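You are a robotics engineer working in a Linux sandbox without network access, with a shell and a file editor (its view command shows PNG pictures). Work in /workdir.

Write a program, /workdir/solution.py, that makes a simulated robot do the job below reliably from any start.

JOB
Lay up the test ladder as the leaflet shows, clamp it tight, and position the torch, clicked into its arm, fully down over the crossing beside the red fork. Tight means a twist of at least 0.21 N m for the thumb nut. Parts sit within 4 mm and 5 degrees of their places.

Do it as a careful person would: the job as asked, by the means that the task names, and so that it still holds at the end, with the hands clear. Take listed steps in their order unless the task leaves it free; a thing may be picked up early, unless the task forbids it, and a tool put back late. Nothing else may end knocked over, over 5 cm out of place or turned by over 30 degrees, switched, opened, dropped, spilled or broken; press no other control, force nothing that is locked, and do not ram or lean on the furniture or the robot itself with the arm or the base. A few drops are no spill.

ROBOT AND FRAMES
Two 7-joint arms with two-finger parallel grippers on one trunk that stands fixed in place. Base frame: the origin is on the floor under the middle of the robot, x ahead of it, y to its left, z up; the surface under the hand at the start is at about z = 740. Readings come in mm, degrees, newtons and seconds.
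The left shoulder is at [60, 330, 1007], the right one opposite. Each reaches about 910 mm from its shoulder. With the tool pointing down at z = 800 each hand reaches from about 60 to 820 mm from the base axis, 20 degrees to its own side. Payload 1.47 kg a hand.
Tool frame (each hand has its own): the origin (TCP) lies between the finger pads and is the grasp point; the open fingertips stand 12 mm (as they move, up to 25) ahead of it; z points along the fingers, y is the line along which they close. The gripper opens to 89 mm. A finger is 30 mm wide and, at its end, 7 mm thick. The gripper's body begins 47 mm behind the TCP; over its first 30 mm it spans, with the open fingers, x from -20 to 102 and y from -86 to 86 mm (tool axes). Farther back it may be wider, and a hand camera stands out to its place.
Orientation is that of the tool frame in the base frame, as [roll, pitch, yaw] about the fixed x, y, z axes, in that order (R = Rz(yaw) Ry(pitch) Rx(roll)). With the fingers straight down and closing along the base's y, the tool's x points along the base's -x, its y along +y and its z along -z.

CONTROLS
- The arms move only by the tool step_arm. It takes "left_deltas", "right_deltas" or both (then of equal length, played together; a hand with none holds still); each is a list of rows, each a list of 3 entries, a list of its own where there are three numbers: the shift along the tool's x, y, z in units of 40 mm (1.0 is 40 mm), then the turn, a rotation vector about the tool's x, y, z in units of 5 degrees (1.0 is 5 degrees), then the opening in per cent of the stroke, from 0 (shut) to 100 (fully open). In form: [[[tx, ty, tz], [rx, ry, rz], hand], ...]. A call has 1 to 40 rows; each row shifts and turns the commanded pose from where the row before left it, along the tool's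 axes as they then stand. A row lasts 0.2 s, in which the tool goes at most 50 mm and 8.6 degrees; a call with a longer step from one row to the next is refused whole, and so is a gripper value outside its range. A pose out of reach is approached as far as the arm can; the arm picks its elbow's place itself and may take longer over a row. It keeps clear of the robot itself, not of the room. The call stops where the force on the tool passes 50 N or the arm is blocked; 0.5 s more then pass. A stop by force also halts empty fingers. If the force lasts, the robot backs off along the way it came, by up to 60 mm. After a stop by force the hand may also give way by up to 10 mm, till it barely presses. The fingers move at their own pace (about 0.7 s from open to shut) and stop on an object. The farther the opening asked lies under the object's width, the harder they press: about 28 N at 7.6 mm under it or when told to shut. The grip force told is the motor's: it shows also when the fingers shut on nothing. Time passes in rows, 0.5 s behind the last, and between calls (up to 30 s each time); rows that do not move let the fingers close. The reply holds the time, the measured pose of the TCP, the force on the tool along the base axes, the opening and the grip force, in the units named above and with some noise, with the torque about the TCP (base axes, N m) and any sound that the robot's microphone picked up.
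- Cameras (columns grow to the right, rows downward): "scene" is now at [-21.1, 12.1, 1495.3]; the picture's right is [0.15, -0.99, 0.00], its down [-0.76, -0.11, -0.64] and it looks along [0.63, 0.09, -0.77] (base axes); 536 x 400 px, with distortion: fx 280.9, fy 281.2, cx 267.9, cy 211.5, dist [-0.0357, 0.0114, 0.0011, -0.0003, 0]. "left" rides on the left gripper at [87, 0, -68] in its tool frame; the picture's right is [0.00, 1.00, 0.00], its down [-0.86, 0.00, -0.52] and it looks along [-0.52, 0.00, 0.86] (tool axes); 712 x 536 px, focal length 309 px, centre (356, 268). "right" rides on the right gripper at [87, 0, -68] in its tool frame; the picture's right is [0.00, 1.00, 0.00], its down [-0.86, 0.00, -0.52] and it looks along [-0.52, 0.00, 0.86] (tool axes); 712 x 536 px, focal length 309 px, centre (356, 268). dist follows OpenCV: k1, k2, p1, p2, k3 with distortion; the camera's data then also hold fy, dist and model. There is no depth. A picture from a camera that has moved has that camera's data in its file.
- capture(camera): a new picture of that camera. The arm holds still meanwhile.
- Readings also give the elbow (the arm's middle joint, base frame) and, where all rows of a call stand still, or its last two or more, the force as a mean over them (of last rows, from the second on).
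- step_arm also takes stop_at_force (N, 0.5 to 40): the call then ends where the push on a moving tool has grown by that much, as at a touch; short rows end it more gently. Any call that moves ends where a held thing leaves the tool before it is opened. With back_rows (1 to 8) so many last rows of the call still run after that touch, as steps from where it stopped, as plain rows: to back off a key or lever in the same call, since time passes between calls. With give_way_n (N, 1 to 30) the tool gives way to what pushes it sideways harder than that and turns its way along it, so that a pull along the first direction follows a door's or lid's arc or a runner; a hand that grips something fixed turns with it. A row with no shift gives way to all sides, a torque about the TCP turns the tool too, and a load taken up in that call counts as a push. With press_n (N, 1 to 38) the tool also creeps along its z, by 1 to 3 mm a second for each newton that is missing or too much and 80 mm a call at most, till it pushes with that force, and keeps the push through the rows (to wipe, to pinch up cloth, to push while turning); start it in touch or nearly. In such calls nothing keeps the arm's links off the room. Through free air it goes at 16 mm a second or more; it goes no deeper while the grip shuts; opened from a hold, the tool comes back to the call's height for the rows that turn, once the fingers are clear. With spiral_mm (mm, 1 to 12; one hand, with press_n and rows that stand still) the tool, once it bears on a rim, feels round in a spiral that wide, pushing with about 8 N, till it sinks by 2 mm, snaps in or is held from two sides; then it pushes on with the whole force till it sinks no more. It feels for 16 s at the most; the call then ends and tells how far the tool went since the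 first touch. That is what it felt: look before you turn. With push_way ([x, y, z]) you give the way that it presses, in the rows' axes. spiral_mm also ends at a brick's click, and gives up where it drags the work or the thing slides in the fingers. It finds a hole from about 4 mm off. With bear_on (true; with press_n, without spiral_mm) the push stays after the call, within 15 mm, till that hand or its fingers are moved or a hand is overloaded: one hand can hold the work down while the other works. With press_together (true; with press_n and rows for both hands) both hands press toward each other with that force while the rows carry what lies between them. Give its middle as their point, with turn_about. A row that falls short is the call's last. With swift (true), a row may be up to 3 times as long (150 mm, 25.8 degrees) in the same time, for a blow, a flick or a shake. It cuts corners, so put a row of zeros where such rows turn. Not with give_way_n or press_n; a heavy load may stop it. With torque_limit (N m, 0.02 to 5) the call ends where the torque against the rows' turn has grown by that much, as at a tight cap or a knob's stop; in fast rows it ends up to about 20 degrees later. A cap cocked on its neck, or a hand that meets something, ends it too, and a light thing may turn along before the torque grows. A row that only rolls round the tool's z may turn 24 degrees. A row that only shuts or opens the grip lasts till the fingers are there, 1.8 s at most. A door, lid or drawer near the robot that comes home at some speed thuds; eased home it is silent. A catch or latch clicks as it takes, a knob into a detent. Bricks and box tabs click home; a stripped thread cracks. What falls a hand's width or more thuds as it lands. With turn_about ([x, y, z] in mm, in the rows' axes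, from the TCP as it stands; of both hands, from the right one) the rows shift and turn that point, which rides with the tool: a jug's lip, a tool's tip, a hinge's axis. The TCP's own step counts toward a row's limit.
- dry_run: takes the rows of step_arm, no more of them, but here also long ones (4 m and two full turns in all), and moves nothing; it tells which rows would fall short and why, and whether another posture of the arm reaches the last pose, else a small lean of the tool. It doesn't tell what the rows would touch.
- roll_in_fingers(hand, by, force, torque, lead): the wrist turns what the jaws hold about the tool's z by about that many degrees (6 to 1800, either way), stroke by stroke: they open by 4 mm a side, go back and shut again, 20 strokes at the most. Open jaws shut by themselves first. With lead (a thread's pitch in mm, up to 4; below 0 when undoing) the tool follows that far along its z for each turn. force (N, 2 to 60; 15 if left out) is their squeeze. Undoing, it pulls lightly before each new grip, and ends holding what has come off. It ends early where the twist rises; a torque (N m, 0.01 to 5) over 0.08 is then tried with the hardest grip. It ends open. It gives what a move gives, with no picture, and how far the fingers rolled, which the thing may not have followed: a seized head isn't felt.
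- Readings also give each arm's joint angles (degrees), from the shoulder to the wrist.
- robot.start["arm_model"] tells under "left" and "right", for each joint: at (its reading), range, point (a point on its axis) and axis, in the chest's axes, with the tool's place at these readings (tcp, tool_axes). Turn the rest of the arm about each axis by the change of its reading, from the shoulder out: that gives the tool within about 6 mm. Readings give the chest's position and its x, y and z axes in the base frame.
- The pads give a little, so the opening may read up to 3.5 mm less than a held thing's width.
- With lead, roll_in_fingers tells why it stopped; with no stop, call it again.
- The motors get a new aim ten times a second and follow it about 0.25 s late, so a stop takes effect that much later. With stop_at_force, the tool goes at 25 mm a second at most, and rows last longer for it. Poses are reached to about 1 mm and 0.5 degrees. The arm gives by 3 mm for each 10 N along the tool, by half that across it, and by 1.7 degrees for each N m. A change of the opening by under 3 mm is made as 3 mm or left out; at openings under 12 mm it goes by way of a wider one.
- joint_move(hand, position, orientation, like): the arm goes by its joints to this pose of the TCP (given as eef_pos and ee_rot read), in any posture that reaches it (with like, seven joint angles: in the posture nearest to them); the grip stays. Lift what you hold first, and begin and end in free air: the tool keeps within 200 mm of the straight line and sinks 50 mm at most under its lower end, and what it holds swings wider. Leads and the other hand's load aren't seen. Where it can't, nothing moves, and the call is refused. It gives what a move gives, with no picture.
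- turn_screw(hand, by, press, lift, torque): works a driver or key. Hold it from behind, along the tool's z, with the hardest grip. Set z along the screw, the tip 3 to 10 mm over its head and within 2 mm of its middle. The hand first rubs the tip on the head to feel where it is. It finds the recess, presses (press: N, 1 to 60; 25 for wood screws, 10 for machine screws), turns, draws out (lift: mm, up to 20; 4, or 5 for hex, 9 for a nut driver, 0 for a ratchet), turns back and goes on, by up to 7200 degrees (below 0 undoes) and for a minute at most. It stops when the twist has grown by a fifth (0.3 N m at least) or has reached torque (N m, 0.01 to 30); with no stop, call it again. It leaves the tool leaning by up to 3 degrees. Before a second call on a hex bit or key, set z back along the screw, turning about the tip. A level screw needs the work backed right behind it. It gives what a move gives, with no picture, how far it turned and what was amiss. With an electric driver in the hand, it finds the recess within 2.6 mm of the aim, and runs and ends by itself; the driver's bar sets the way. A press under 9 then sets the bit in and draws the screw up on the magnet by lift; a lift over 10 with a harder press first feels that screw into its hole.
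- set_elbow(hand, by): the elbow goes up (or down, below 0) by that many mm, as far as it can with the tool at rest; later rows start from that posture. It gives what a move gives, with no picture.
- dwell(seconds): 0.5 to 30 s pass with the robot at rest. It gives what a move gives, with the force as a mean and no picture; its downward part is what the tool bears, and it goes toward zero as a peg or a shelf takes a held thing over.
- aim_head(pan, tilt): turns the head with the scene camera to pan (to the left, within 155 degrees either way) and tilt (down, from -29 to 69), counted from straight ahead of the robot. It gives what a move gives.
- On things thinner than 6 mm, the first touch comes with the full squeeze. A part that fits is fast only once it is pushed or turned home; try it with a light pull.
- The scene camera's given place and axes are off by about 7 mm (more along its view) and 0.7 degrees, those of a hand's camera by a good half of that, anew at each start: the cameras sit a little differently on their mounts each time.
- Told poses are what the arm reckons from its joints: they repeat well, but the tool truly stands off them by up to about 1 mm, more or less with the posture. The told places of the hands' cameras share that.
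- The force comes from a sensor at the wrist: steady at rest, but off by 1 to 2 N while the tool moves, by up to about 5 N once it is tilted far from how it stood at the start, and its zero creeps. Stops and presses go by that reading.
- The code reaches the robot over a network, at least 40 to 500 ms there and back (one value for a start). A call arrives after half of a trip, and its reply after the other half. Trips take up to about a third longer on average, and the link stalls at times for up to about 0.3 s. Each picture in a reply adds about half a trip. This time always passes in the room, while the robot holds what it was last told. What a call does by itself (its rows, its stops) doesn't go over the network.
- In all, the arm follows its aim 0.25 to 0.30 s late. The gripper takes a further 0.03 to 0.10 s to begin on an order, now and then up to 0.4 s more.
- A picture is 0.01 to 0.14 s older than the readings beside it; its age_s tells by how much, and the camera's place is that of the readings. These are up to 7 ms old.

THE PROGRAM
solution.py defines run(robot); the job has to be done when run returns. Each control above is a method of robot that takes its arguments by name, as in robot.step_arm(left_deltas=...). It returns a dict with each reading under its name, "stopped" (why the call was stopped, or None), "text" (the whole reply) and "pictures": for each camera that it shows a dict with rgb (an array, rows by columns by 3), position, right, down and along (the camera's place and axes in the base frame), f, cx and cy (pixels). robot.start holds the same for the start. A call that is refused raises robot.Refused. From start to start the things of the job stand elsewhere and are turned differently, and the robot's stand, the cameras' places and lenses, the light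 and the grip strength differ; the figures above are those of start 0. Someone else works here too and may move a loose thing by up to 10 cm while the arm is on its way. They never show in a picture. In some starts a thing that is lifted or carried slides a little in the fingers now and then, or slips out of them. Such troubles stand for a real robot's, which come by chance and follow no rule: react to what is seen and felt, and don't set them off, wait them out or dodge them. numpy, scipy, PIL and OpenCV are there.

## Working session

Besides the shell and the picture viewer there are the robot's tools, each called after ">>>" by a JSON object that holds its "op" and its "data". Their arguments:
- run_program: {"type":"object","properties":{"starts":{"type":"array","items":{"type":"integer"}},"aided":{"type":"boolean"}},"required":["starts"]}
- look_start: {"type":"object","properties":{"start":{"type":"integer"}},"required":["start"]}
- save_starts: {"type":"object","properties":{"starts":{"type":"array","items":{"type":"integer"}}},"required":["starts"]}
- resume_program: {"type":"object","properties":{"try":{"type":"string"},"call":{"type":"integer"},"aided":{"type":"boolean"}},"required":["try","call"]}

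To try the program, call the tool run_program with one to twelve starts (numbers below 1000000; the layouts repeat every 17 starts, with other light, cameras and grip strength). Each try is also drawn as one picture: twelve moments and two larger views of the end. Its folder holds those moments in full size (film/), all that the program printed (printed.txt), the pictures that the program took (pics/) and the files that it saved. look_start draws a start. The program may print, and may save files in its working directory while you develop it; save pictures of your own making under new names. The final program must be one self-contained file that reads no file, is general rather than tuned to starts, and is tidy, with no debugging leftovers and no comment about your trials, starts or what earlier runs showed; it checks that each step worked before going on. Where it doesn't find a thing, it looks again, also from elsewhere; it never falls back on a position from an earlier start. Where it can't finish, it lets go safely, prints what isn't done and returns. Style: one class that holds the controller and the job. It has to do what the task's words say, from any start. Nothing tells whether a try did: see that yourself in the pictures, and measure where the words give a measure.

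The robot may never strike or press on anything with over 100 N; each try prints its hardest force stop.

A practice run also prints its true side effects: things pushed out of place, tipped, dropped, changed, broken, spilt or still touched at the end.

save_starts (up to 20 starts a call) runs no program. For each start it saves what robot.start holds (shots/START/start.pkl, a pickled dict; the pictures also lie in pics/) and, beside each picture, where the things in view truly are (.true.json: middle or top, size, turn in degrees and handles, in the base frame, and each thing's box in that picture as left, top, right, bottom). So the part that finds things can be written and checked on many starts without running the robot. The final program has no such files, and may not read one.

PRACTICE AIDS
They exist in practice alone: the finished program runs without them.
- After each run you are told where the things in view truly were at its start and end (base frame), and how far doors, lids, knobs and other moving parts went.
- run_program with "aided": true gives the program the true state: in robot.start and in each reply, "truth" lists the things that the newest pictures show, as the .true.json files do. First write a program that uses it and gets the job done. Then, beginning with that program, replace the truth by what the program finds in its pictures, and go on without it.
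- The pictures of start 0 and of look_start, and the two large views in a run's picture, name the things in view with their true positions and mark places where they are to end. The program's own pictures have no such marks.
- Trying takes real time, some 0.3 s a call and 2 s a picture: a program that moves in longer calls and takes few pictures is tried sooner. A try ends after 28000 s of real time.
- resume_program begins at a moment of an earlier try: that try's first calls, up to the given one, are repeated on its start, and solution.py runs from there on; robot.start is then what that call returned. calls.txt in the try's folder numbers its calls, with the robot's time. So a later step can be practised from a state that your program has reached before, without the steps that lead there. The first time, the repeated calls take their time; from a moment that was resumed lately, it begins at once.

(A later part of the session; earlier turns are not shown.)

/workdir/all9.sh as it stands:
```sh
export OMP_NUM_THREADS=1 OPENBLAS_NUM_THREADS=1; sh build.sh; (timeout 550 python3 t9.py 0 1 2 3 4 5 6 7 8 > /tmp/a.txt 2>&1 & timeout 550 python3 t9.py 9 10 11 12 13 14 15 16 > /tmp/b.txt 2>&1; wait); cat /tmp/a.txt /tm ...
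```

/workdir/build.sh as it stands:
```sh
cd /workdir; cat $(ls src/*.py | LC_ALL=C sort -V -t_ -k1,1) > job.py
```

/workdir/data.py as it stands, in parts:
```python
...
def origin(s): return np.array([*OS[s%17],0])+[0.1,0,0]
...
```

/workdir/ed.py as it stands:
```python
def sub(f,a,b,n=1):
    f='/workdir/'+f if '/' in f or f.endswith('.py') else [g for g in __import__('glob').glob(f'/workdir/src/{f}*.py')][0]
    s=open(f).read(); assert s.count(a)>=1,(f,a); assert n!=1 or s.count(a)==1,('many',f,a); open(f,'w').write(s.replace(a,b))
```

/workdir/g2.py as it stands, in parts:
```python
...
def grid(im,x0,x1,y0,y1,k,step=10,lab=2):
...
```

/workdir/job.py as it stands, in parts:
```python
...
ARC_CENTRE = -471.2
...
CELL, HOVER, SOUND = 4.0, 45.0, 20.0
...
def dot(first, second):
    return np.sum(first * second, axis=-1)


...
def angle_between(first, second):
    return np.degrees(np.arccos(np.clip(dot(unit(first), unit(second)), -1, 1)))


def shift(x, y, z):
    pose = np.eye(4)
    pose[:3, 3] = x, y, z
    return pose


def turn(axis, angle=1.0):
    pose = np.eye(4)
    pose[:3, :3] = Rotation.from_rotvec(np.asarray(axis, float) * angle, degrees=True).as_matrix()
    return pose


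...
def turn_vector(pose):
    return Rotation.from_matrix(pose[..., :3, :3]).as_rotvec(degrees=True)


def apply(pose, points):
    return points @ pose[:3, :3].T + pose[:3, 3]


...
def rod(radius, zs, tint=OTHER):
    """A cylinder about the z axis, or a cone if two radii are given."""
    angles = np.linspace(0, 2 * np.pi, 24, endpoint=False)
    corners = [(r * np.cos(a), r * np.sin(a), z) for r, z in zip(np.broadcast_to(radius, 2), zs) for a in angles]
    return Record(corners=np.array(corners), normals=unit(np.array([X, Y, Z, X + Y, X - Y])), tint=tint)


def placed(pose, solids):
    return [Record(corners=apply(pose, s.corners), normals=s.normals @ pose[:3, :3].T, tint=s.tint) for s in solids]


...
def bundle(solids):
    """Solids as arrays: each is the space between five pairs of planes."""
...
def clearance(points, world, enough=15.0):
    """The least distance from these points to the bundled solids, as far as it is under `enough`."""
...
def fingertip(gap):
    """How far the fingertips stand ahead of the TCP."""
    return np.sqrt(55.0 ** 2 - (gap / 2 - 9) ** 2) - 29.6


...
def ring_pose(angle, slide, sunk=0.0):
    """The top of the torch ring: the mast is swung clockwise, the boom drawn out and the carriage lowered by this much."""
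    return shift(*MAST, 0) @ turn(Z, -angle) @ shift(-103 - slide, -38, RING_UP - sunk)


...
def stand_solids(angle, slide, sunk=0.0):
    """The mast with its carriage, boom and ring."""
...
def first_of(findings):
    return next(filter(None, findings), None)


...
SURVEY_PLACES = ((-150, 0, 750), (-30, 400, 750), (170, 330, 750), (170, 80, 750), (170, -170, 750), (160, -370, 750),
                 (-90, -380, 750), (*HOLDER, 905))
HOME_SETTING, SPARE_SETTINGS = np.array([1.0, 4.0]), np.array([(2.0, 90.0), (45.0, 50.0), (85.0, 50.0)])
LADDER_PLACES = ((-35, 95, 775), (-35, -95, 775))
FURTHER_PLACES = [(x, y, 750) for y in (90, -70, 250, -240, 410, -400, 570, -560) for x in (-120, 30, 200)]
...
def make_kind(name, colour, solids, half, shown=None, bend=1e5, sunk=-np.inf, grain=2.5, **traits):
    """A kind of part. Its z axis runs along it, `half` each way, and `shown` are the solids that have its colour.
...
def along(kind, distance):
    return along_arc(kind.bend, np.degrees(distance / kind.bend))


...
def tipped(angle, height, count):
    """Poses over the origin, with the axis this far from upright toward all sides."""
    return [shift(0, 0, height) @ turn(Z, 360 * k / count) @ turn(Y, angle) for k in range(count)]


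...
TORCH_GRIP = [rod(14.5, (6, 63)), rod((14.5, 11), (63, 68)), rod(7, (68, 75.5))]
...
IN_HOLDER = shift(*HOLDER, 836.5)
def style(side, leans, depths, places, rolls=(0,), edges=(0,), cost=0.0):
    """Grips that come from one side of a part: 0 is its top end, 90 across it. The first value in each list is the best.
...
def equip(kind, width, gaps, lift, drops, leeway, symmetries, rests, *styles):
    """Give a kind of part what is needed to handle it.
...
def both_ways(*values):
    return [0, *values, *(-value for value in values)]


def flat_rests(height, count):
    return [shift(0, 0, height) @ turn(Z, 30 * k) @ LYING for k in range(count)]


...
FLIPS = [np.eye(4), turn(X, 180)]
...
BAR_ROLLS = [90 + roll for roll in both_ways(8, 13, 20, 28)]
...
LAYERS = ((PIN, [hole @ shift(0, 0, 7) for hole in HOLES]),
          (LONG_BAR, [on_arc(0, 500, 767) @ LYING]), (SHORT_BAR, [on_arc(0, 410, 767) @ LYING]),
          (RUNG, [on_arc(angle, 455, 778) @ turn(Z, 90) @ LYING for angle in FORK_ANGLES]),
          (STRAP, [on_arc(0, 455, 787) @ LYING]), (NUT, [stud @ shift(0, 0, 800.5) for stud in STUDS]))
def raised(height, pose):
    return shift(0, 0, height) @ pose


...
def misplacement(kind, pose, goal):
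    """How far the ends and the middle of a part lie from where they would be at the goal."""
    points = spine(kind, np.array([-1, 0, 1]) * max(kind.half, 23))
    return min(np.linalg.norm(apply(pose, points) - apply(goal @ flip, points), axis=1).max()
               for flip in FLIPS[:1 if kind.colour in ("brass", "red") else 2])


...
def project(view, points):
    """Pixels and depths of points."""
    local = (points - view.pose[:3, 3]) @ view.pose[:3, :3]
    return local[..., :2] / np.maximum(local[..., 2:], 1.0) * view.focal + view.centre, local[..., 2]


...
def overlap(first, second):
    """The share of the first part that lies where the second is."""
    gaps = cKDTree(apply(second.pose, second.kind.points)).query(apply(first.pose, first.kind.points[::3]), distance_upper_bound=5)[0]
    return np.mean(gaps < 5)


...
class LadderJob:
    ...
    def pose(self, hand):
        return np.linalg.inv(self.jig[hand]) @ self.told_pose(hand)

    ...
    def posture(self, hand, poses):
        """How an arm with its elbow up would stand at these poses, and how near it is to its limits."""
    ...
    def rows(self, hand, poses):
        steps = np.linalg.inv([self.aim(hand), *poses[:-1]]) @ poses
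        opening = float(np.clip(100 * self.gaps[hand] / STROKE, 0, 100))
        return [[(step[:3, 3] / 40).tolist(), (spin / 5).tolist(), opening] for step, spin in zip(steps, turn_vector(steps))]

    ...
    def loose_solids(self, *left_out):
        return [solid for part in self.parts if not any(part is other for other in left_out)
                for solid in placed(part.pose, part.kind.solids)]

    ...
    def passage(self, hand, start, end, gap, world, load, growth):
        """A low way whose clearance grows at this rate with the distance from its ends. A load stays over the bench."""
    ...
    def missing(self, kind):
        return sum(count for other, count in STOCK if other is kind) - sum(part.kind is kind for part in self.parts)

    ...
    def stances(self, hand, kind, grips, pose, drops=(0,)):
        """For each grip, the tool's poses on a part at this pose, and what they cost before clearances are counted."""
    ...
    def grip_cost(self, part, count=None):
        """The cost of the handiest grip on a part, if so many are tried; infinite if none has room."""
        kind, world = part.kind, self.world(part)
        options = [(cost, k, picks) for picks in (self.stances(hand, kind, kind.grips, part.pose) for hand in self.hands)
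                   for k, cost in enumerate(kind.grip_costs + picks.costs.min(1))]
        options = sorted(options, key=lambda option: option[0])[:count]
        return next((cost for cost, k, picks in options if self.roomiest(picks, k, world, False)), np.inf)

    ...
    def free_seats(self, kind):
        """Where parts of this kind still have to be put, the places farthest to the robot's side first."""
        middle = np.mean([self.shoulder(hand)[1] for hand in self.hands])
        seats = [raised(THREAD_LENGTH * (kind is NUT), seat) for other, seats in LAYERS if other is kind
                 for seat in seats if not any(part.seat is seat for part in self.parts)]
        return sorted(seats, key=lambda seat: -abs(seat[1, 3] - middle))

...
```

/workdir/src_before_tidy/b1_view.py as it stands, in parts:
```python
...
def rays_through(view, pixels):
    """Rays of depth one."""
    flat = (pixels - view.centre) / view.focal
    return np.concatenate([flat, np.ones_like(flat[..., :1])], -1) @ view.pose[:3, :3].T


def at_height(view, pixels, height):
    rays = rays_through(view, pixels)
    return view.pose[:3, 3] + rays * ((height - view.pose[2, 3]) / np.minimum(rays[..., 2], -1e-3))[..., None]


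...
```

```bash
cd /workdir && cat > tidy1.py <<'EOF'
from ed import sub
sub('a1', '''"""The top of the torch ring: the mast is swung clockwise, the boom drawn out and the carriage lowered by this much."""''',
 '''"""The top of the torch ring, with the mast swung clockwise, the boom drawn out and the carriage lowered."""''')
sub('a2', '''PIN = make_kind("pin", "brass", [rod((4, 5), (-23, -20)), rod(5, (-20, -7)), rod(7, (-7, 15)), rod((7, 4), (15, 23))], 23,
                sunk=-6, grain=2,
''', '''PIN_SOLIDS = [rod((4, 5), (-23, -20)), rod(5, (-20, -7)), rod(7, (-7, 15)), rod((7, 4), (15, 23))]
PIN = make_kind("pin", "brass", PIN_SOLIDS, 23, sunk=-6, grain=2,
''')
sub('a2', '''                likely=tipped(0, 8.5, 1) + tipped(180, 8.5, 1) + tipped(50, 13, 5) + tipped(90, 14, 6) + tipped(130, 13, 5))''',
 '''                likely=(tipped(0, 8.5, 1) + tipped(180, 8.5, 1)
                        + tipped(50, 13, 5) + tipped(90, 14, 6) + tipped(130, 13, 5)))''')
sub('a2', '''TORCH = make_kind("torch", "red", [rod(1, (-75.5, -65)), rod((8.5, 10), (-65, -58)), rod(10, (-58, 2)), rod(16.5, (2, 6)),
                                   *TORCH_GRIP], 75.5, TORCH_GRIP, sunk=5, headings=range(0, 360, 10),
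''', '''TORCH_NOZZLE = [rod(1, (-75.5, -65)), rod((8.5, 10), (-65, -58)), rod(10, (-58, 2)), rod(16.5, (2, 6))]
TORCH = make_kind("torch", "red", TORCH_NOZZLE + TORCH_GRIP, 75.5, TORCH_GRIP, sunk=5, headings=range(0, 360, 10),
''')
sub('a3', '''    """Grips that come from one side of a part: 0 is its top end, 90 across it. The first value in each list is the best.

    They lean away from that side, overreach the point held by a depth, hold that point at a place along the part,
    are rolled about the part, and have it toward an edge of the fingers.
''', '''    """Grips that come from one side of a part: 0 is its top end, 90 across it.

    They lean away from that side, overreach the point held by a depth, hold that point at a place along the part,
    are rolled about the part, and have it toward an edge of the fingers. The first value in each list is the best.
''')
sub('a3', '''    tools = np.array([along(kind, grip.place) @ grip.turn @ shift(grip.across, 0, grip.behind - fingertip(width)) @ grip.flip
                      for grip in grips])''', '''    tools = np.array([along(kind, grip.place) @ grip.turn @ shift(grip.across, 0, grip.behind - fingertip(width))
                      @ grip.flip for grip in grips])''')
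sub('a3', '''    vars(kind).update(width=width, gaps=gaps, lift=lift, drops=drops, symmetries=np.array(symmetries), rests=rests, leeway=leeway,
                      grips=tools[fitting], grip_costs=np.array([grip.cost for grip in grips])[fitting])''',
'''    vars(kind).update(width=width, gaps=gaps, lift=lift, drops=drops, leeway=leeway, symmetries=np.array(symmetries),
                      rests=rests, grips=tools[fitting], grip_costs=np.array([grip.cost for grip in grips])[fitting])''')
sub('a3', '''      style(0, (0, 8, 16, 26), (6, 3.5), (2.5,), edges=both_ways(9)), style(0, (36, 45, 54, 62), (10.5, 6), (2.5,), edges=both_ways(3.5)),
      style(180, (0, 20, 36, 48, 56, 62), (8,), (0,), edges=(0, 2, 3.5)), style(90, both_ways(12, 25), (8, 4), (2.5,), edges=both_ways(9)))''',
'''      style(0, (0, 8, 16, 26), (6, 3.5), (2.5,), edges=both_ways(9)),
      style(0, (36, 45, 54, 62), (10.5, 6), (2.5,), edges=both_ways(3.5)),
      style(180, (0, 20, 36, 48, 56, 62), (8,), (0,), edges=(0, 2, 3.5)),
      style(90, both_ways(12, 25), (8, 4), (2.5,), edges=both_ways(9)))''')
sub('a3', '''    equip(bar, 14.5, (28, 20), 34, (0, 3, 6), 8, FLIPS, flat_rests(7, 12), style(90, (0,), (6, 9, 4.5, 3.5), (0,), BAR_ROLLS),
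          style(90, (12, -12), (6, 9), (0,), BAR_ROLLS, cost=8), style(90, (24, -24), (9,), (0,), BAR_ROLLS, cost=15),
''', '''    equip(bar, 14.5, (28, 20), 34, (0, 3, 6), 8, FLIPS, flat_rests(7, 12),
          style(90, (0,), (6, 9, 4.5, 3.5), (0,), BAR_ROLLS),
          style(90, (12, -12), (6, 9), (0,), BAR_ROLLS, cost=8),
          style(90, (24, -24), (9,), (0,), BAR_ROLLS, cost=15),
''')
sub('a3', '''      style(90, both_ways(12, 24), (4.5, 2.5), (0,), (90,)), style(90, both_ways(12), (4.5,), (24, -24), (90,), cost=15))''',
'''      style(90, both_ways(12, 24), (4.5, 2.5), (0,), (90,)),
      style(90, both_ways(12), (4.5,), (24, -24), (90,), cost=15))''')
sub('a3', '''      style(0, (0, 10, 20, 30), (16,), (46,)), style(90, (0, -20, -36, -45, -54, 20), (12,), (28, 42)))''',
'''      style(0, (0, 10, 20, 30), (16,), (46,)),
      style(90, (0, -20, -36, -45, -54, 20), (12,), (28, 42)))''')
sub('a3', '''    poses = [shift(x, y, height + kind.rests[0][2, 3]) @ flat @ roll for height in (BENCH, SLATS) for roll in (np.eye(4), turn(Z, 180))]''',
'''    poses = [shift(x, y, height + kind.rests[0][2, 3]) @ flat @ roll
             for height in (BENCH, SLATS) for roll in (np.eye(4), turn(Z, 180))]''')
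sub('a3', '''    radii, angles = np.hypot(points[:, 0] - ARC_CENTRE, points[:, 1]), np.arctan2(points[:, 1], points[:, 0] - ARC_CENTRE)
''', '''    xs, ys = points[:, 0] - ARC_CENTRE, points[:, 1]
    radii, angles = np.hypot(xs, ys), np.arctan2(ys, xs)
''')
sub('b2', '''    gains, counts = (np.convolve(values.sum(0), np.ones(2 * half + 1), "valid") for values in ((likes - 0.5) * seen, seen))''',
'''    gains, counts = (np.convolve(values.sum(0), np.ones(2 * half + 1), "valid")
                     for values in ((likes - 0.5) * seen, seen))''')
sub('b2', '''            rates = np.column_stack([edges.normals, -dot(edges.normals, local[:, :2] / local[:, 2:])]) * view.focal[0] / local[:, 2:]
            rates = rates @ view.pose[:3, :3].T @ pose[:3, :3]''', '''            rates = np.column_stack([edges.normals, -dot(edges.normals, local[:, :2] / local[:, 2:])])
            rates = (rates * view.focal[0] / local[:, 2:]) @ view.pose[:3, :3].T @ pose[:3, :3]''')
sub('b2', '''            step = np.linalg.solve(rows.T * trust @ rows + np.diag(stiffness), rows.T * trust @ offsets - stiffness * moved)''',
'''            step = np.linalg.solve(rows.T * trust @ rows + np.diag(stiffness),
                                   rows.T * trust @ offsets - stiffness * moved)''')
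sub('b2', '''        face = apply(pose, np.dstack([radii * np.cos(angles), radii * np.sin(angles), 0 * radii + (8.5 if facing > 0 else -5)]))''',
'''        heights = np.full_like(radii, 8.5 if facing > 0 else -5)
        face = apply(pose, np.dstack([radii * np.cos(angles), radii * np.sin(angles), heights]))''')
sub('b2', '''        costs = [depth + 4 * max([0] + [35 - angle_between(ray, point - view.pose[:3, 3]) for ray in rays]) for depth, view in seeing]''',
'''        costs = [depth + 4 * max([0] + [35 - angle_between(ray, point - view.pose[:3, 3]) for ray in rays])
                 for depth, view in seeing]''')
sub('b2', '''"""Cells and headings at which the part, lying flat, covers most of its colour and stands out from what is beside it."""''',
'''"""Cells and headings at which the part, lying flat, covers most of its colour and has little of it beside it."""''')
sub('b2', '''        scores = cv2.filter2D(plan, -1, inside / inside.sum() - 0.7 * beside / beside.sum(), borderType=cv2.BORDER_CONSTANT)''',
'''        pattern = inside / inside.sum() - 0.7 * beside / beside.sum()
        scores = cv2.filter2D(plan, -1, pattern, borderType=cv2.BORDER_CONSTANT)''')
sub('b2', '''    gaps = cKDTree(apply(second.pose, second.kind.points)).query(apply(first.pose, first.kind.points[::3]), distance_upper_bound=5)[0]
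''', '''    tree = cKDTree(apply(second.pose, second.kind.points))
    gaps = tree.query(apply(first.pose, first.kind.points[::3]), distance_upper_bound=5)[0]
''')
sub('c_', '''        target[:3, 3] = chance.uniform(ends[:, :3, 3].min(0) - (220, 150, 0), ends[:, :3, 3].max(0) + (80, 150, 90 + attempt / 2))''',
'''        target[:3, 3] = chance.uniform(ends[:, :3, 3].min(0) - (220, 150, 0),
                                       ends[:, :3, 3].max(0) + (80, 150, 90 + attempt / 2))''')
sub('c_', '''        return [[(step[:3, 3] / 40).tolist(), (spin / 5).tolist(), opening] for step, spin in zip(steps, turn_vector(steps))]''',
'''        return [[(step[:3, 3] / 40).tolist(), (spin / 5).tolist(), opening]
                for step, spin in zip(steps, turn_vector(steps))]''')
sub('c_', '''            solids += placed(IN_HOLDER, TORCH.solids) + placed(ring_pose(*self.setting, self.sunk), TORCH.solids) * self.begun''',
'''            solids += placed(IN_HOLDER, TORCH.solids)
            solids += placed(ring_pose(*self.setting, self.sunk), TORCH.solids) if self.begun else []''')
sub('c_', '''            balls = np.array([apply(pose, -220 * Z), apply(pose, -255 * Z), wrist, wrist - 70 * forearm, wrist - 140 * forearm])''',
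'''            balls = np.array([apply(pose, -220 * Z), apply(pose, -255 * Z),
                              wrist, wrist - 70 * forearm, wrist - 140 * forearm])''')
sub('c_', '''        return first_of(self.passage(hand, start, end, gap, world, load, growth) for growth in (0.12 if load else 0.07, 0.05))''',
'''        return first_of(self.passage(hand, start, end, gap, world, load, growth)
                        for growth in (0.12 if load else 0.07, 0.05))''')
sub('d_', '''            return np.concatenate([weight * edges.strength * dot(project(view, edges.points)[0] - edges.pixels, edges.normals)
                                   for view, edges, weight in found] + [2 * values / spread])''',
'''            misses = [weight * edges.strength * dot(project(view, edges.points)[0] - edges.pixels, edges.normals)
                      for view, edges, weight in found]
            return np.concatenate(misses + [2 * values / spread])''')
sub('f_find', '''                    if part.score > needed and self.missing(part.kind) and all(overlap(part, other) < 0.4 for other in self.parts):''',
'''                    if (part.score > needed and self.missing(part.kind)
                            and all(overlap(part, other) < 0.4 for other in self.parts)):''')
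sub('f_track', '''"""Measure a part anew. It is lost if the views, above all the last, don't show it near its place or in its seat."""''',
'''"""Measure a part anew. It is lost if the views, above all the last, don't show it at its place or seat."""''')
sub('f_track', '''"""Look for missing parts. Loose ones that the views show well are measured anew, for they may have been knocked."""''',
'''"""Look for missing parts. Loose ones that the views show well are measured anew, for they may have moved."""''')
sub('f_track', '''"""Look for missing parts where they were last known to be, minding any views that showed one out of its seat."""''',
'''"""Look for missing parts where they were last known to be, minding views that showed one out of its seat."""''')
sub('f_track', '''        for places in (LADDER_PLACES, SURVEY_PLACES, *(FURTHER_PLACES[k:k + 6] for k in range(0, len(FURTHER_PLACES), 6))):''',
'''        batches = [FURTHER_PLACES[k:k + 6] for k in range(0, len(FURTHER_PLACES), 6)]
        for places in (LADDER_PLACES, SURVEY_PLACES, *batches):''')
sub('g_', '''        arm = self.posture(hand, np.array([tools[usable], raised(lift, tools[usable]), tools[usable] @ shift(0, 0, -HOVER)]))''',
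'''        at_part = tools[usable]
        arm = self.posture(hand, np.array([at_part, raised(lift, at_part), at_part @ shift(0, 0, -HOVER)]))''')
sub('g_', '''        options = [(cost, k, picks) for picks in (self.stances(hand, kind, kind.grips, part.pose) for hand in self.hands)
                   for k, cost in enumerate(kind.grip_costs + picks.costs.min(1))]''',
'''        stances = [self.stances(hand, kind, kind.grips, part.pose) for hand in self.hands]
        options = [(cost, k, picks) for picks in stances for k, cost in enumerate(kind.grip_costs + picks.costs.min(1))]''')
sub('g_', '''"""Free places on bench or slats for a part, with their costs: open to above, in easy reach, away from the edge."""''',
'''"""Free places on bench or slats for a part, with costs: open to above, in easy reach, away from the edge."""''')
sub('g_', '''        world = bundle(self.fixtures[1:] + self.stand + stand_solids(*HOME_SETTING) + self.leaflet + self.loose_solids(part))''',
'''        world = bundle(self.fixtures[1:] + self.stand + stand_solids(*HOME_SETTING) + self.leaflet
                       + self.loose_solids(part))''')
sub('g_', '''        costs = 0.4 * np.maximum(0, 130 - np.linalg.norm(outside, axis=2).min(1)) + 0.3 * np.maximum(0, -140 - grid[:, 0])
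''', '''        costs = 0.4 * np.maximum(0, 130 - np.linalg.norm(outside, axis=2).min(1))
        costs += 0.3 * np.maximum(0, -140 - grid[:, 0])
''')
sub('g_', '''            extra = 0.05 * angle_between(rest[:3, 2], part.pose[:3, 2]) + (0, 60, 400)[round(kind.rests[0][2, 2] - rest[2, 2])]''',
'''            quarter_turns = round(kind.rests[0][2, 2] - rest[2, 2])
            extra = 0.05 * angle_between(rest[:3, 2], part.pose[:3, 2]) + (0, 60, 400)[quarter_turns]''')
sub('g_', '''        return sorted((place for place in places if misplacement(kind, part.pose, place[1]) > 15), key=lambda place: place[0])''',
'''        places = [(cost, place) for cost, place in places if misplacement(kind, part.pose, place) > 15]
        return sorted(places, key=lambda option: option[0])''')
sub('g_', '''        A nut that is merely turned nearer to upright counts as well, and so does one that is left on its head in the open.''',
'''        A nut that is merely turned nearer to upright counts as well, and so does one left on its head in the open.''')
sub('g_', '''                cost, part.pose = abs(way @ origin[:3, 2]) + 0.3 * way @ outward if anywhere else self.grip_cost(part, 16), origin
''', '''                cost = abs(way @ origin[:3, 2]) + 0.3 * way @ outward if anywhere else self.grip_cost(part, 16)
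                part.pose = origin
''')
sub('h_', '''        for lengthwise, sideways in ((0, 0), (4, 0), (-4, 0), (0, 4), (0, -4), (8, 0), (-8, 0), (12, 0), (-12, 0), (0, 0)):''',
'''        for lengthwise, sideways in WIGGLE:''')
sub('a1', '''NEIGHBOURS = np.array''', '''WIGGLE = ((0, 0), (4, 0), (-4, 0), (0, 4), (0, -4), (8, 0), (-8, 0), (12, 0), (-12, 0), (0, 0))
NEIGHBOURS = np.array''')
sub('h_', '''"""The loose parts near these without which the planner would find a way: each by itself, or else all together."""''',
'''"""The loose parts near these without which the planner would find a way: each alone, or else all together."""''')
sub('h_', '''            return other.seat is None and not any(other is part for part in parts) and clearance(points, solids, reach) < reach''',
'''            return (other.seat is None and not any(other is part for part in parts)
                    and clearance(points, solids, reach) < reach)''')
sub('h_', '''            strokes = np.array([raised(height, tool) @ turn(Z, angle) for height, angle in product((0, HOVER), range(-60, 61, 15))])''',
'''            strokes = np.array([raised(height, tool) @ turn(Z, angle)
                                for height, angle in product((0, HOVER), range(-60, 61, 15))])''')
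sub('h_', '''            tools = rings @ shift(0, 0, height) @ turn(Y, 180 + lean) @ turn(Z, flip) @ shift(0, 0, 6 - fingertip(width))''',
'''            tools = (rings @ shift(0, 0, height) @ turn(Y, 180 + lean) @ turn(Z, flip)
                     @ shift(0, 0, 6 - fingertip(width)))''')
sub('i_', '''        needs = [f"{len(self.free_seats(kind))} x {kind.name} not in place" for kind, _ in LAYERS if self.free_seats(kind)]''',
'''        needs = [f"{len(self.free_seats(kind))} x {kind.name} not in place"
                 for kind, _ in LAYERS if self.free_seats(kind)]''')
EOF
python3 tidy1.py && sh build.sh && awk 'length>120 {print FILENAME":"FNR":"length": "$0}' src/*.py
cat > lint.py <<'EOF'
import ast,re,collections
s=open('job.py').read(); t=ast.parse(s)
loads=collections.Counter(n.id for n in ast.walk(t) if isinstance(n,ast.Name) and isinstance(n.ctx,ast.Load))
attrs=collections.Counter(n.attr for n in ast.walk(t) if isinstance(n,ast.Attribute) and isinstance(n.ctx,ast.Load))
for n in t.body:
    if isinstance(n,(ast.Import,ast.ImportFrom)):
        for a in n.names:
            if not loads[a.asname or a.name]: print('unused import',a.name)
    elif isinstance(n,ast.FunctionDef):
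        if not loads[n.name]: print('unused fn',n.name)
    elif isinstance(n,ast.Assign):
        for x in ast.walk(n):
            if isinstance(x,ast.Name) and isinstance(x.ctx,ast.Store) and not loads[x.id]: print('unused',x.id)
    elif isinstance(n,ast.ClassDef):
        for m in n.body:
            if isinstance(m,ast.FunctionDef) and not attrs[m.name]: print('unused method',m.name)
for f in ast.walk(t):
    if isinstance(f,ast.FunctionDef):
        l={n.id for n in ast.walk(f) if isinstance(n,ast.Name) and isinstance(n.ctx,ast.Load)}
        st={n.id for n in ast.walk(f) if isinstance(n,ast.Name) and isinstance(n.ctx,ast.Store)}|{a.arg for a in f.args.args}
        for x in st-l-{'_','self'}: print('unused local',f.name,x)
stores={n.attr for n in ast.walk(t) if isinstance(n,ast.Attribute) and isinstance(n.ctx,ast.Store)}
for a in stores:
    if not attrs[a]: print('attr never read',a)
kw={k.arg for n in ast.walk(t) if isinstance(n,ast.Call) and getattr(n.func,'id','')=='Record' for k in n.keywords}
for a in kw:
    if a and not attrs[a]: print('record field never read',a)
print(len(s.splitlines()),'lines'); print([l for l in s.splitlines() if '#' in l and '-----' not in l])
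EOF
python3 lint.py
```

```text
unused fn at_height
unused method __init__
unused fn run
2129 lines
[]
```

```bash
cd /workdir && grep -l at_height *.py | head; python3 - <<'EOF'
from ed import sub
sub('b1','''def at_height(view, pixels, height):
    rays = rays_through(view, pixels)
    return view.pose[:3, 3] + rays * ((height - view.pose[2, 3]) / np.minimum(rays[..., 2], -1e-3))[..., None]


''','')
EOF
time sh all9.sh
```

```text
job.py
0 19 moves 8 s
   long bar[4.0, 447.0, 747.0]z[-0.98, 0.2, 0.0]->[29.0, 0.0, 767.0] l C52 [t8 g20 c14] [t8 g19 c29 d0] 0s
1 18 moves 7 s

2 19 moves 8 s
   long bar[-25.0, 465.0, 748.0]z[0.99, -0.17, 0.04]->[29.0, 0.0, 767.0] l C38 [t6 g28 c3] [t8 g19 c26 d0] 0s
3 23 moves 10 s
   pin[110.0, -120.0, 758.0]z[0.74, -0.0, 0.67] ASIDE->[116.0, -480.0, 763.0] l C65 [t13 g26 c15] [t54 g24 c26 d0] 3s
   long bar[-5.0, 400.0, 759.0]z[1.0, 0.0, -0.0]->[29.0, 0.0, 767.0] l C82 [t14 g28 c35] [t14 g19 c31 d3] 0s
   lose short bar[-64.0, 455.0, 747.0]z[-0.98, -0.17, 0.0] 0s
   NUDGE short bar[-64.0, 455.0, 747.0]z[-0.98, -0.17, 0.0] gap 20 [-95.0, 0.0, 0.0] left at [-189.0, 449.0, 769.0] z[0.02, 0.14, -0.99] 0s
   short bar[-159.0, 455.0, 747.0]z[-0.98, -0.17, 0.0]->[-61.0, 0.0, 767.0] l C71 [t13 g20 c33] [t13 g19 c23 d0] 0s
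4 20 moves 7 s
   pin[-180.0, 2.0, 747.0]z[-1.0, -0.02, -0.01]->[-0.0, -115.0, 767.0] r C72 [t55 g26 c35] [t36 g24 c15 d4] 1s
5 19 moves 10 s

6 22 moves 100 s
   pin[-45.0, 246.0, 747.0]z[-0.06, 1.0, -0.03] ASIDE->[-140.0, -240.0, 763.0] l C99 [t30 g26 c11] [t62 g24 c46 d0] 3s
   lose pin[110.0, -170.0, 759.0]z[0.75, 0.03, 0.66] 2s
     improvise [0. 0.] False [-1.0, -0.2, -1.0] [10.8, 176.4, 107.1, 10.9, 2.3] 20s
     improvise [ 2. 90.] True [-1.0, -1.2, 0.1] [10.0, 182.0, 108.6, 9.7, 1.9] 21s
   STAND [ 2. 90.] 56s
     improvise [ 2. 90.] True [-1.0, -1.2, 0.1] [10.0, 182.0, 108.6, 9.7, 1.9] 25s
   OWN [0.38, 0.05, -0.92]
   pin[110.0, -170.0, 759.0]z[0.75, 0.03, 0.66] ASIDE->[-140.0, -520.0, 747.0] l C161 [t23 g20 c23] [t23 g18 c13 d0] 83s
   pin[-140.0, -520.0, 747.0]z[0.71, 0.71, 0.0]->[-0.0, -115.0, 767.0] r C73 [t36 g26 c13] [t54 g24 c45 d7] 1s
7 21 moves 24 s
   pin[152.0, -287.0, 763.0]z[0.0, 0.0, 1.0] ASIDE->[68.0, -480.0, 763.0] r C81 [t36 g26 c21] [t36 g24 c10 d0] 8s
   long bar[-13.0, 387.0, 759.0]z[-1.0, -0.09, 0.0]->[29.0, 0.0, 767.0] l C40 [t0 g28 c3] [t0 g19 c29 d0] 0s
8 19 moves 10 s
   long bar[29.0, 422.0, 762.0]z[-1.0, -0.04, 0.0]->[29.0, 0.0, 767.0] l C46 [t28 g28 c7] [t0 g19 c31 d0] 0s
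9 23 moves 20 s
   pin[146.0, -247.0, 763.0]z[0.0, -0.0, 1.0]->[-0.0, -115.0, 767.0] l C79 [t36 g26 c45] [t36 g24 c20 d0] 3s
   lose long bar[-4.0, 479.0, 747.0]z[-0.91, 0.42, -0.0] 0s
   NUDGE long bar[-4.0, 479.0, 747.0]z[-0.91, 0.42, -0.0] gap 0 [-95.0, 0.0, 0.0] left at [-7.0, 477.0, 783.0] z[0.56, 0.32, -0.77] 0s
   long bar[-99.0, 479.0, 747.0]z[-0.91, 0.42, -0.0] ASIDE->[148.0, -520.0, 747.0] l C85 [t8 g28 c19] [t8 g24 c7 d0] 1s
   short bar[-38.0, 355.0, 763.0]z[1.0, -0.04, -0.03]->[-61.0, 0.0, 767.0] l C45 [t17 g28 c7] [t8 g19 c28 d0] 1s
10 20 moves 6 s

11 22 moves 97 s
   pin[-70.0, 243.0, 746.0]z[0.07, 1.0, -0.01] ASIDE->[-156.0, -240.0, 763.0] l C93 [t37 g26 c13] [t54 g24 c33 d0] 2s
   lose nut[118.0, -215.0, 753.0]z[0.71, 0.03, 0.7] 1s
     improvise [0. 0.] False [-0.9, -1.0, -0.8] [4.8, 167.4, 194.6, 8.6, 4.7] 20s
     improvise [ 2. 90.] False [0.0, -0.3, -0.1] [5.5, 32.9, 219.6, 10.6, 4.0] 22s
     improvise [45. 50.] True [-2.7, -0.3, -2.4] [6.1, 39.8, 226.0, 11.5, 3.4] 20s
   STAND [45. 50.] 66s
     improvise [45. 50.] True [-2.7, -0.3, -2.4] [6.1, 39.8, 226.0, 11.5, 3.4] 20s
   OWN [-0.13, 0.46, -0.88]
   nut[118.0, -215.0, 753.0]z[0.71, 0.03, 0.7] ASIDE->[-172.0, 60.0, 748.0] r C118 [t28 g42 c34] [t46 g39 c15 d0] 87s
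12 19 moves 5 s

13 20 moves 25 s
   lose nut[128.0, -225.0, 749.0]z[-0.0, 0.0, 1.0] 5s
   STAND [ 2. 90.] 10s
   nut[128.0, -225.0, 749.0]z[-0.0, 0.0, 1.0]->[-46.0, -163.0, 808.0] r C31 [t8 g42 c13] [t8 g39 c2 d0] 12s
   torch[208.0, 15.0, 756.0]z[0.66, -0.75, -0.02] ASIDE->[148.0, -440.0, 754.0] r C107 [t21 g44 c32] [t18 g44 c5 d0] 0s
14 20 moves 12 s
   nut[34.0, -40.0, 769.0]z[-0.0, 0.0, 1.0] ASIDE->[-172.0, -140.0, 748.0] l C74 [t0 g35 c13] [t0 g39 c7 d0] 1s
   pin[206.0, -177.0, 763.0]z[-0.0, -0.0, 1.0]->[-0.0, -115.0, 767.0] l C93 [t54 g26 c45] [t54 g24 c42 d7] 2s
   long bar[68.0, 375.0, 762.0]z[-1.0, 0.04, 0.01]->[29.0, 0.0, 767.0] l C49 [t29 g28 c8] [t12 g19 c31 d0] 0s
   short bar[-53.0, 312.0, 759.0]z[-1.0, -0.01, -0.0]->[-61.0, 0.0, 767.0] l C46 [t0 g20 c15] [t0 g19 c29 d0] 0s
   nut[75.0, 248.0, 749.0]z[-0.0, 0.0, -1.0] ASIDE->[-140.0, -500.0, 756.0] l C192 [t56 g42 c30] [t34 g39 c11 d0] 1s
15 21 moves 37 s
   lose nut[47.0, 25.0, 769.0]z[0.0, -0.0, 1.0] 1s
     improvise [0. 0.] True [-3.3, -3.3, -3.3] [4.5, 262.1, 180.0, -11.0, 4.4] 15s
   OWN [0.0, 0.0, -1.0]
   nut[47.0, 25.0, 769.0]z[0.0, -0.0, 1.0] ASIDE->[-172.0, -180.0, 748.0] l C71 [t0 g42 c12] [t0 g39 c3 d0] 24s
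16 22 moves 17 s
   long bar[11.0, 445.0, 748.0]z[-0.94, -0.33, 0.05] ASIDE->[4.0, 460.0, 747.0] l C83 [t3 g28 c3] [t13 g24 c9 d3] 1s
   short bar[-4.0, 340.0, 759.0]z[1.0, 0.0, -0.0]->[-61.0, 0.0, 767.0] l C39 [t8 g28 c4] [t8 g19 c26 d0] 0s
   nut[17.0, -348.0, 759.0]z[-0.4, 0.73, -0.56] ASIDE->[-28.0, -500.0, 748.0] r C479 [t37 g42 c12] [t20 g39 c7 d0] 7s
   nut[-28.0, -500.0, 748.0]z[0.0, 0.0, -1.0] ASIDE->[-28.0, -500.0, 756.0] l C174 [t56 g42 c32] [t34 g39 c8 d0] 0s
real	3m41.069s
user	6m42.074s
sys	0m0.570s
```

```bash
cd /workdir && cp solution.py solution_dev.py && cat solution_dev.py && sh build.sh && cp job.py solution.py && cp job.py job_v1.py && python3 -c "import solution"
```

```text
import sys; sys.path.insert(0,'/workdir')
import devjob
def run(robot): devjob.main(robot, peek=False, resume=('033_start25',617), until='rung')
```

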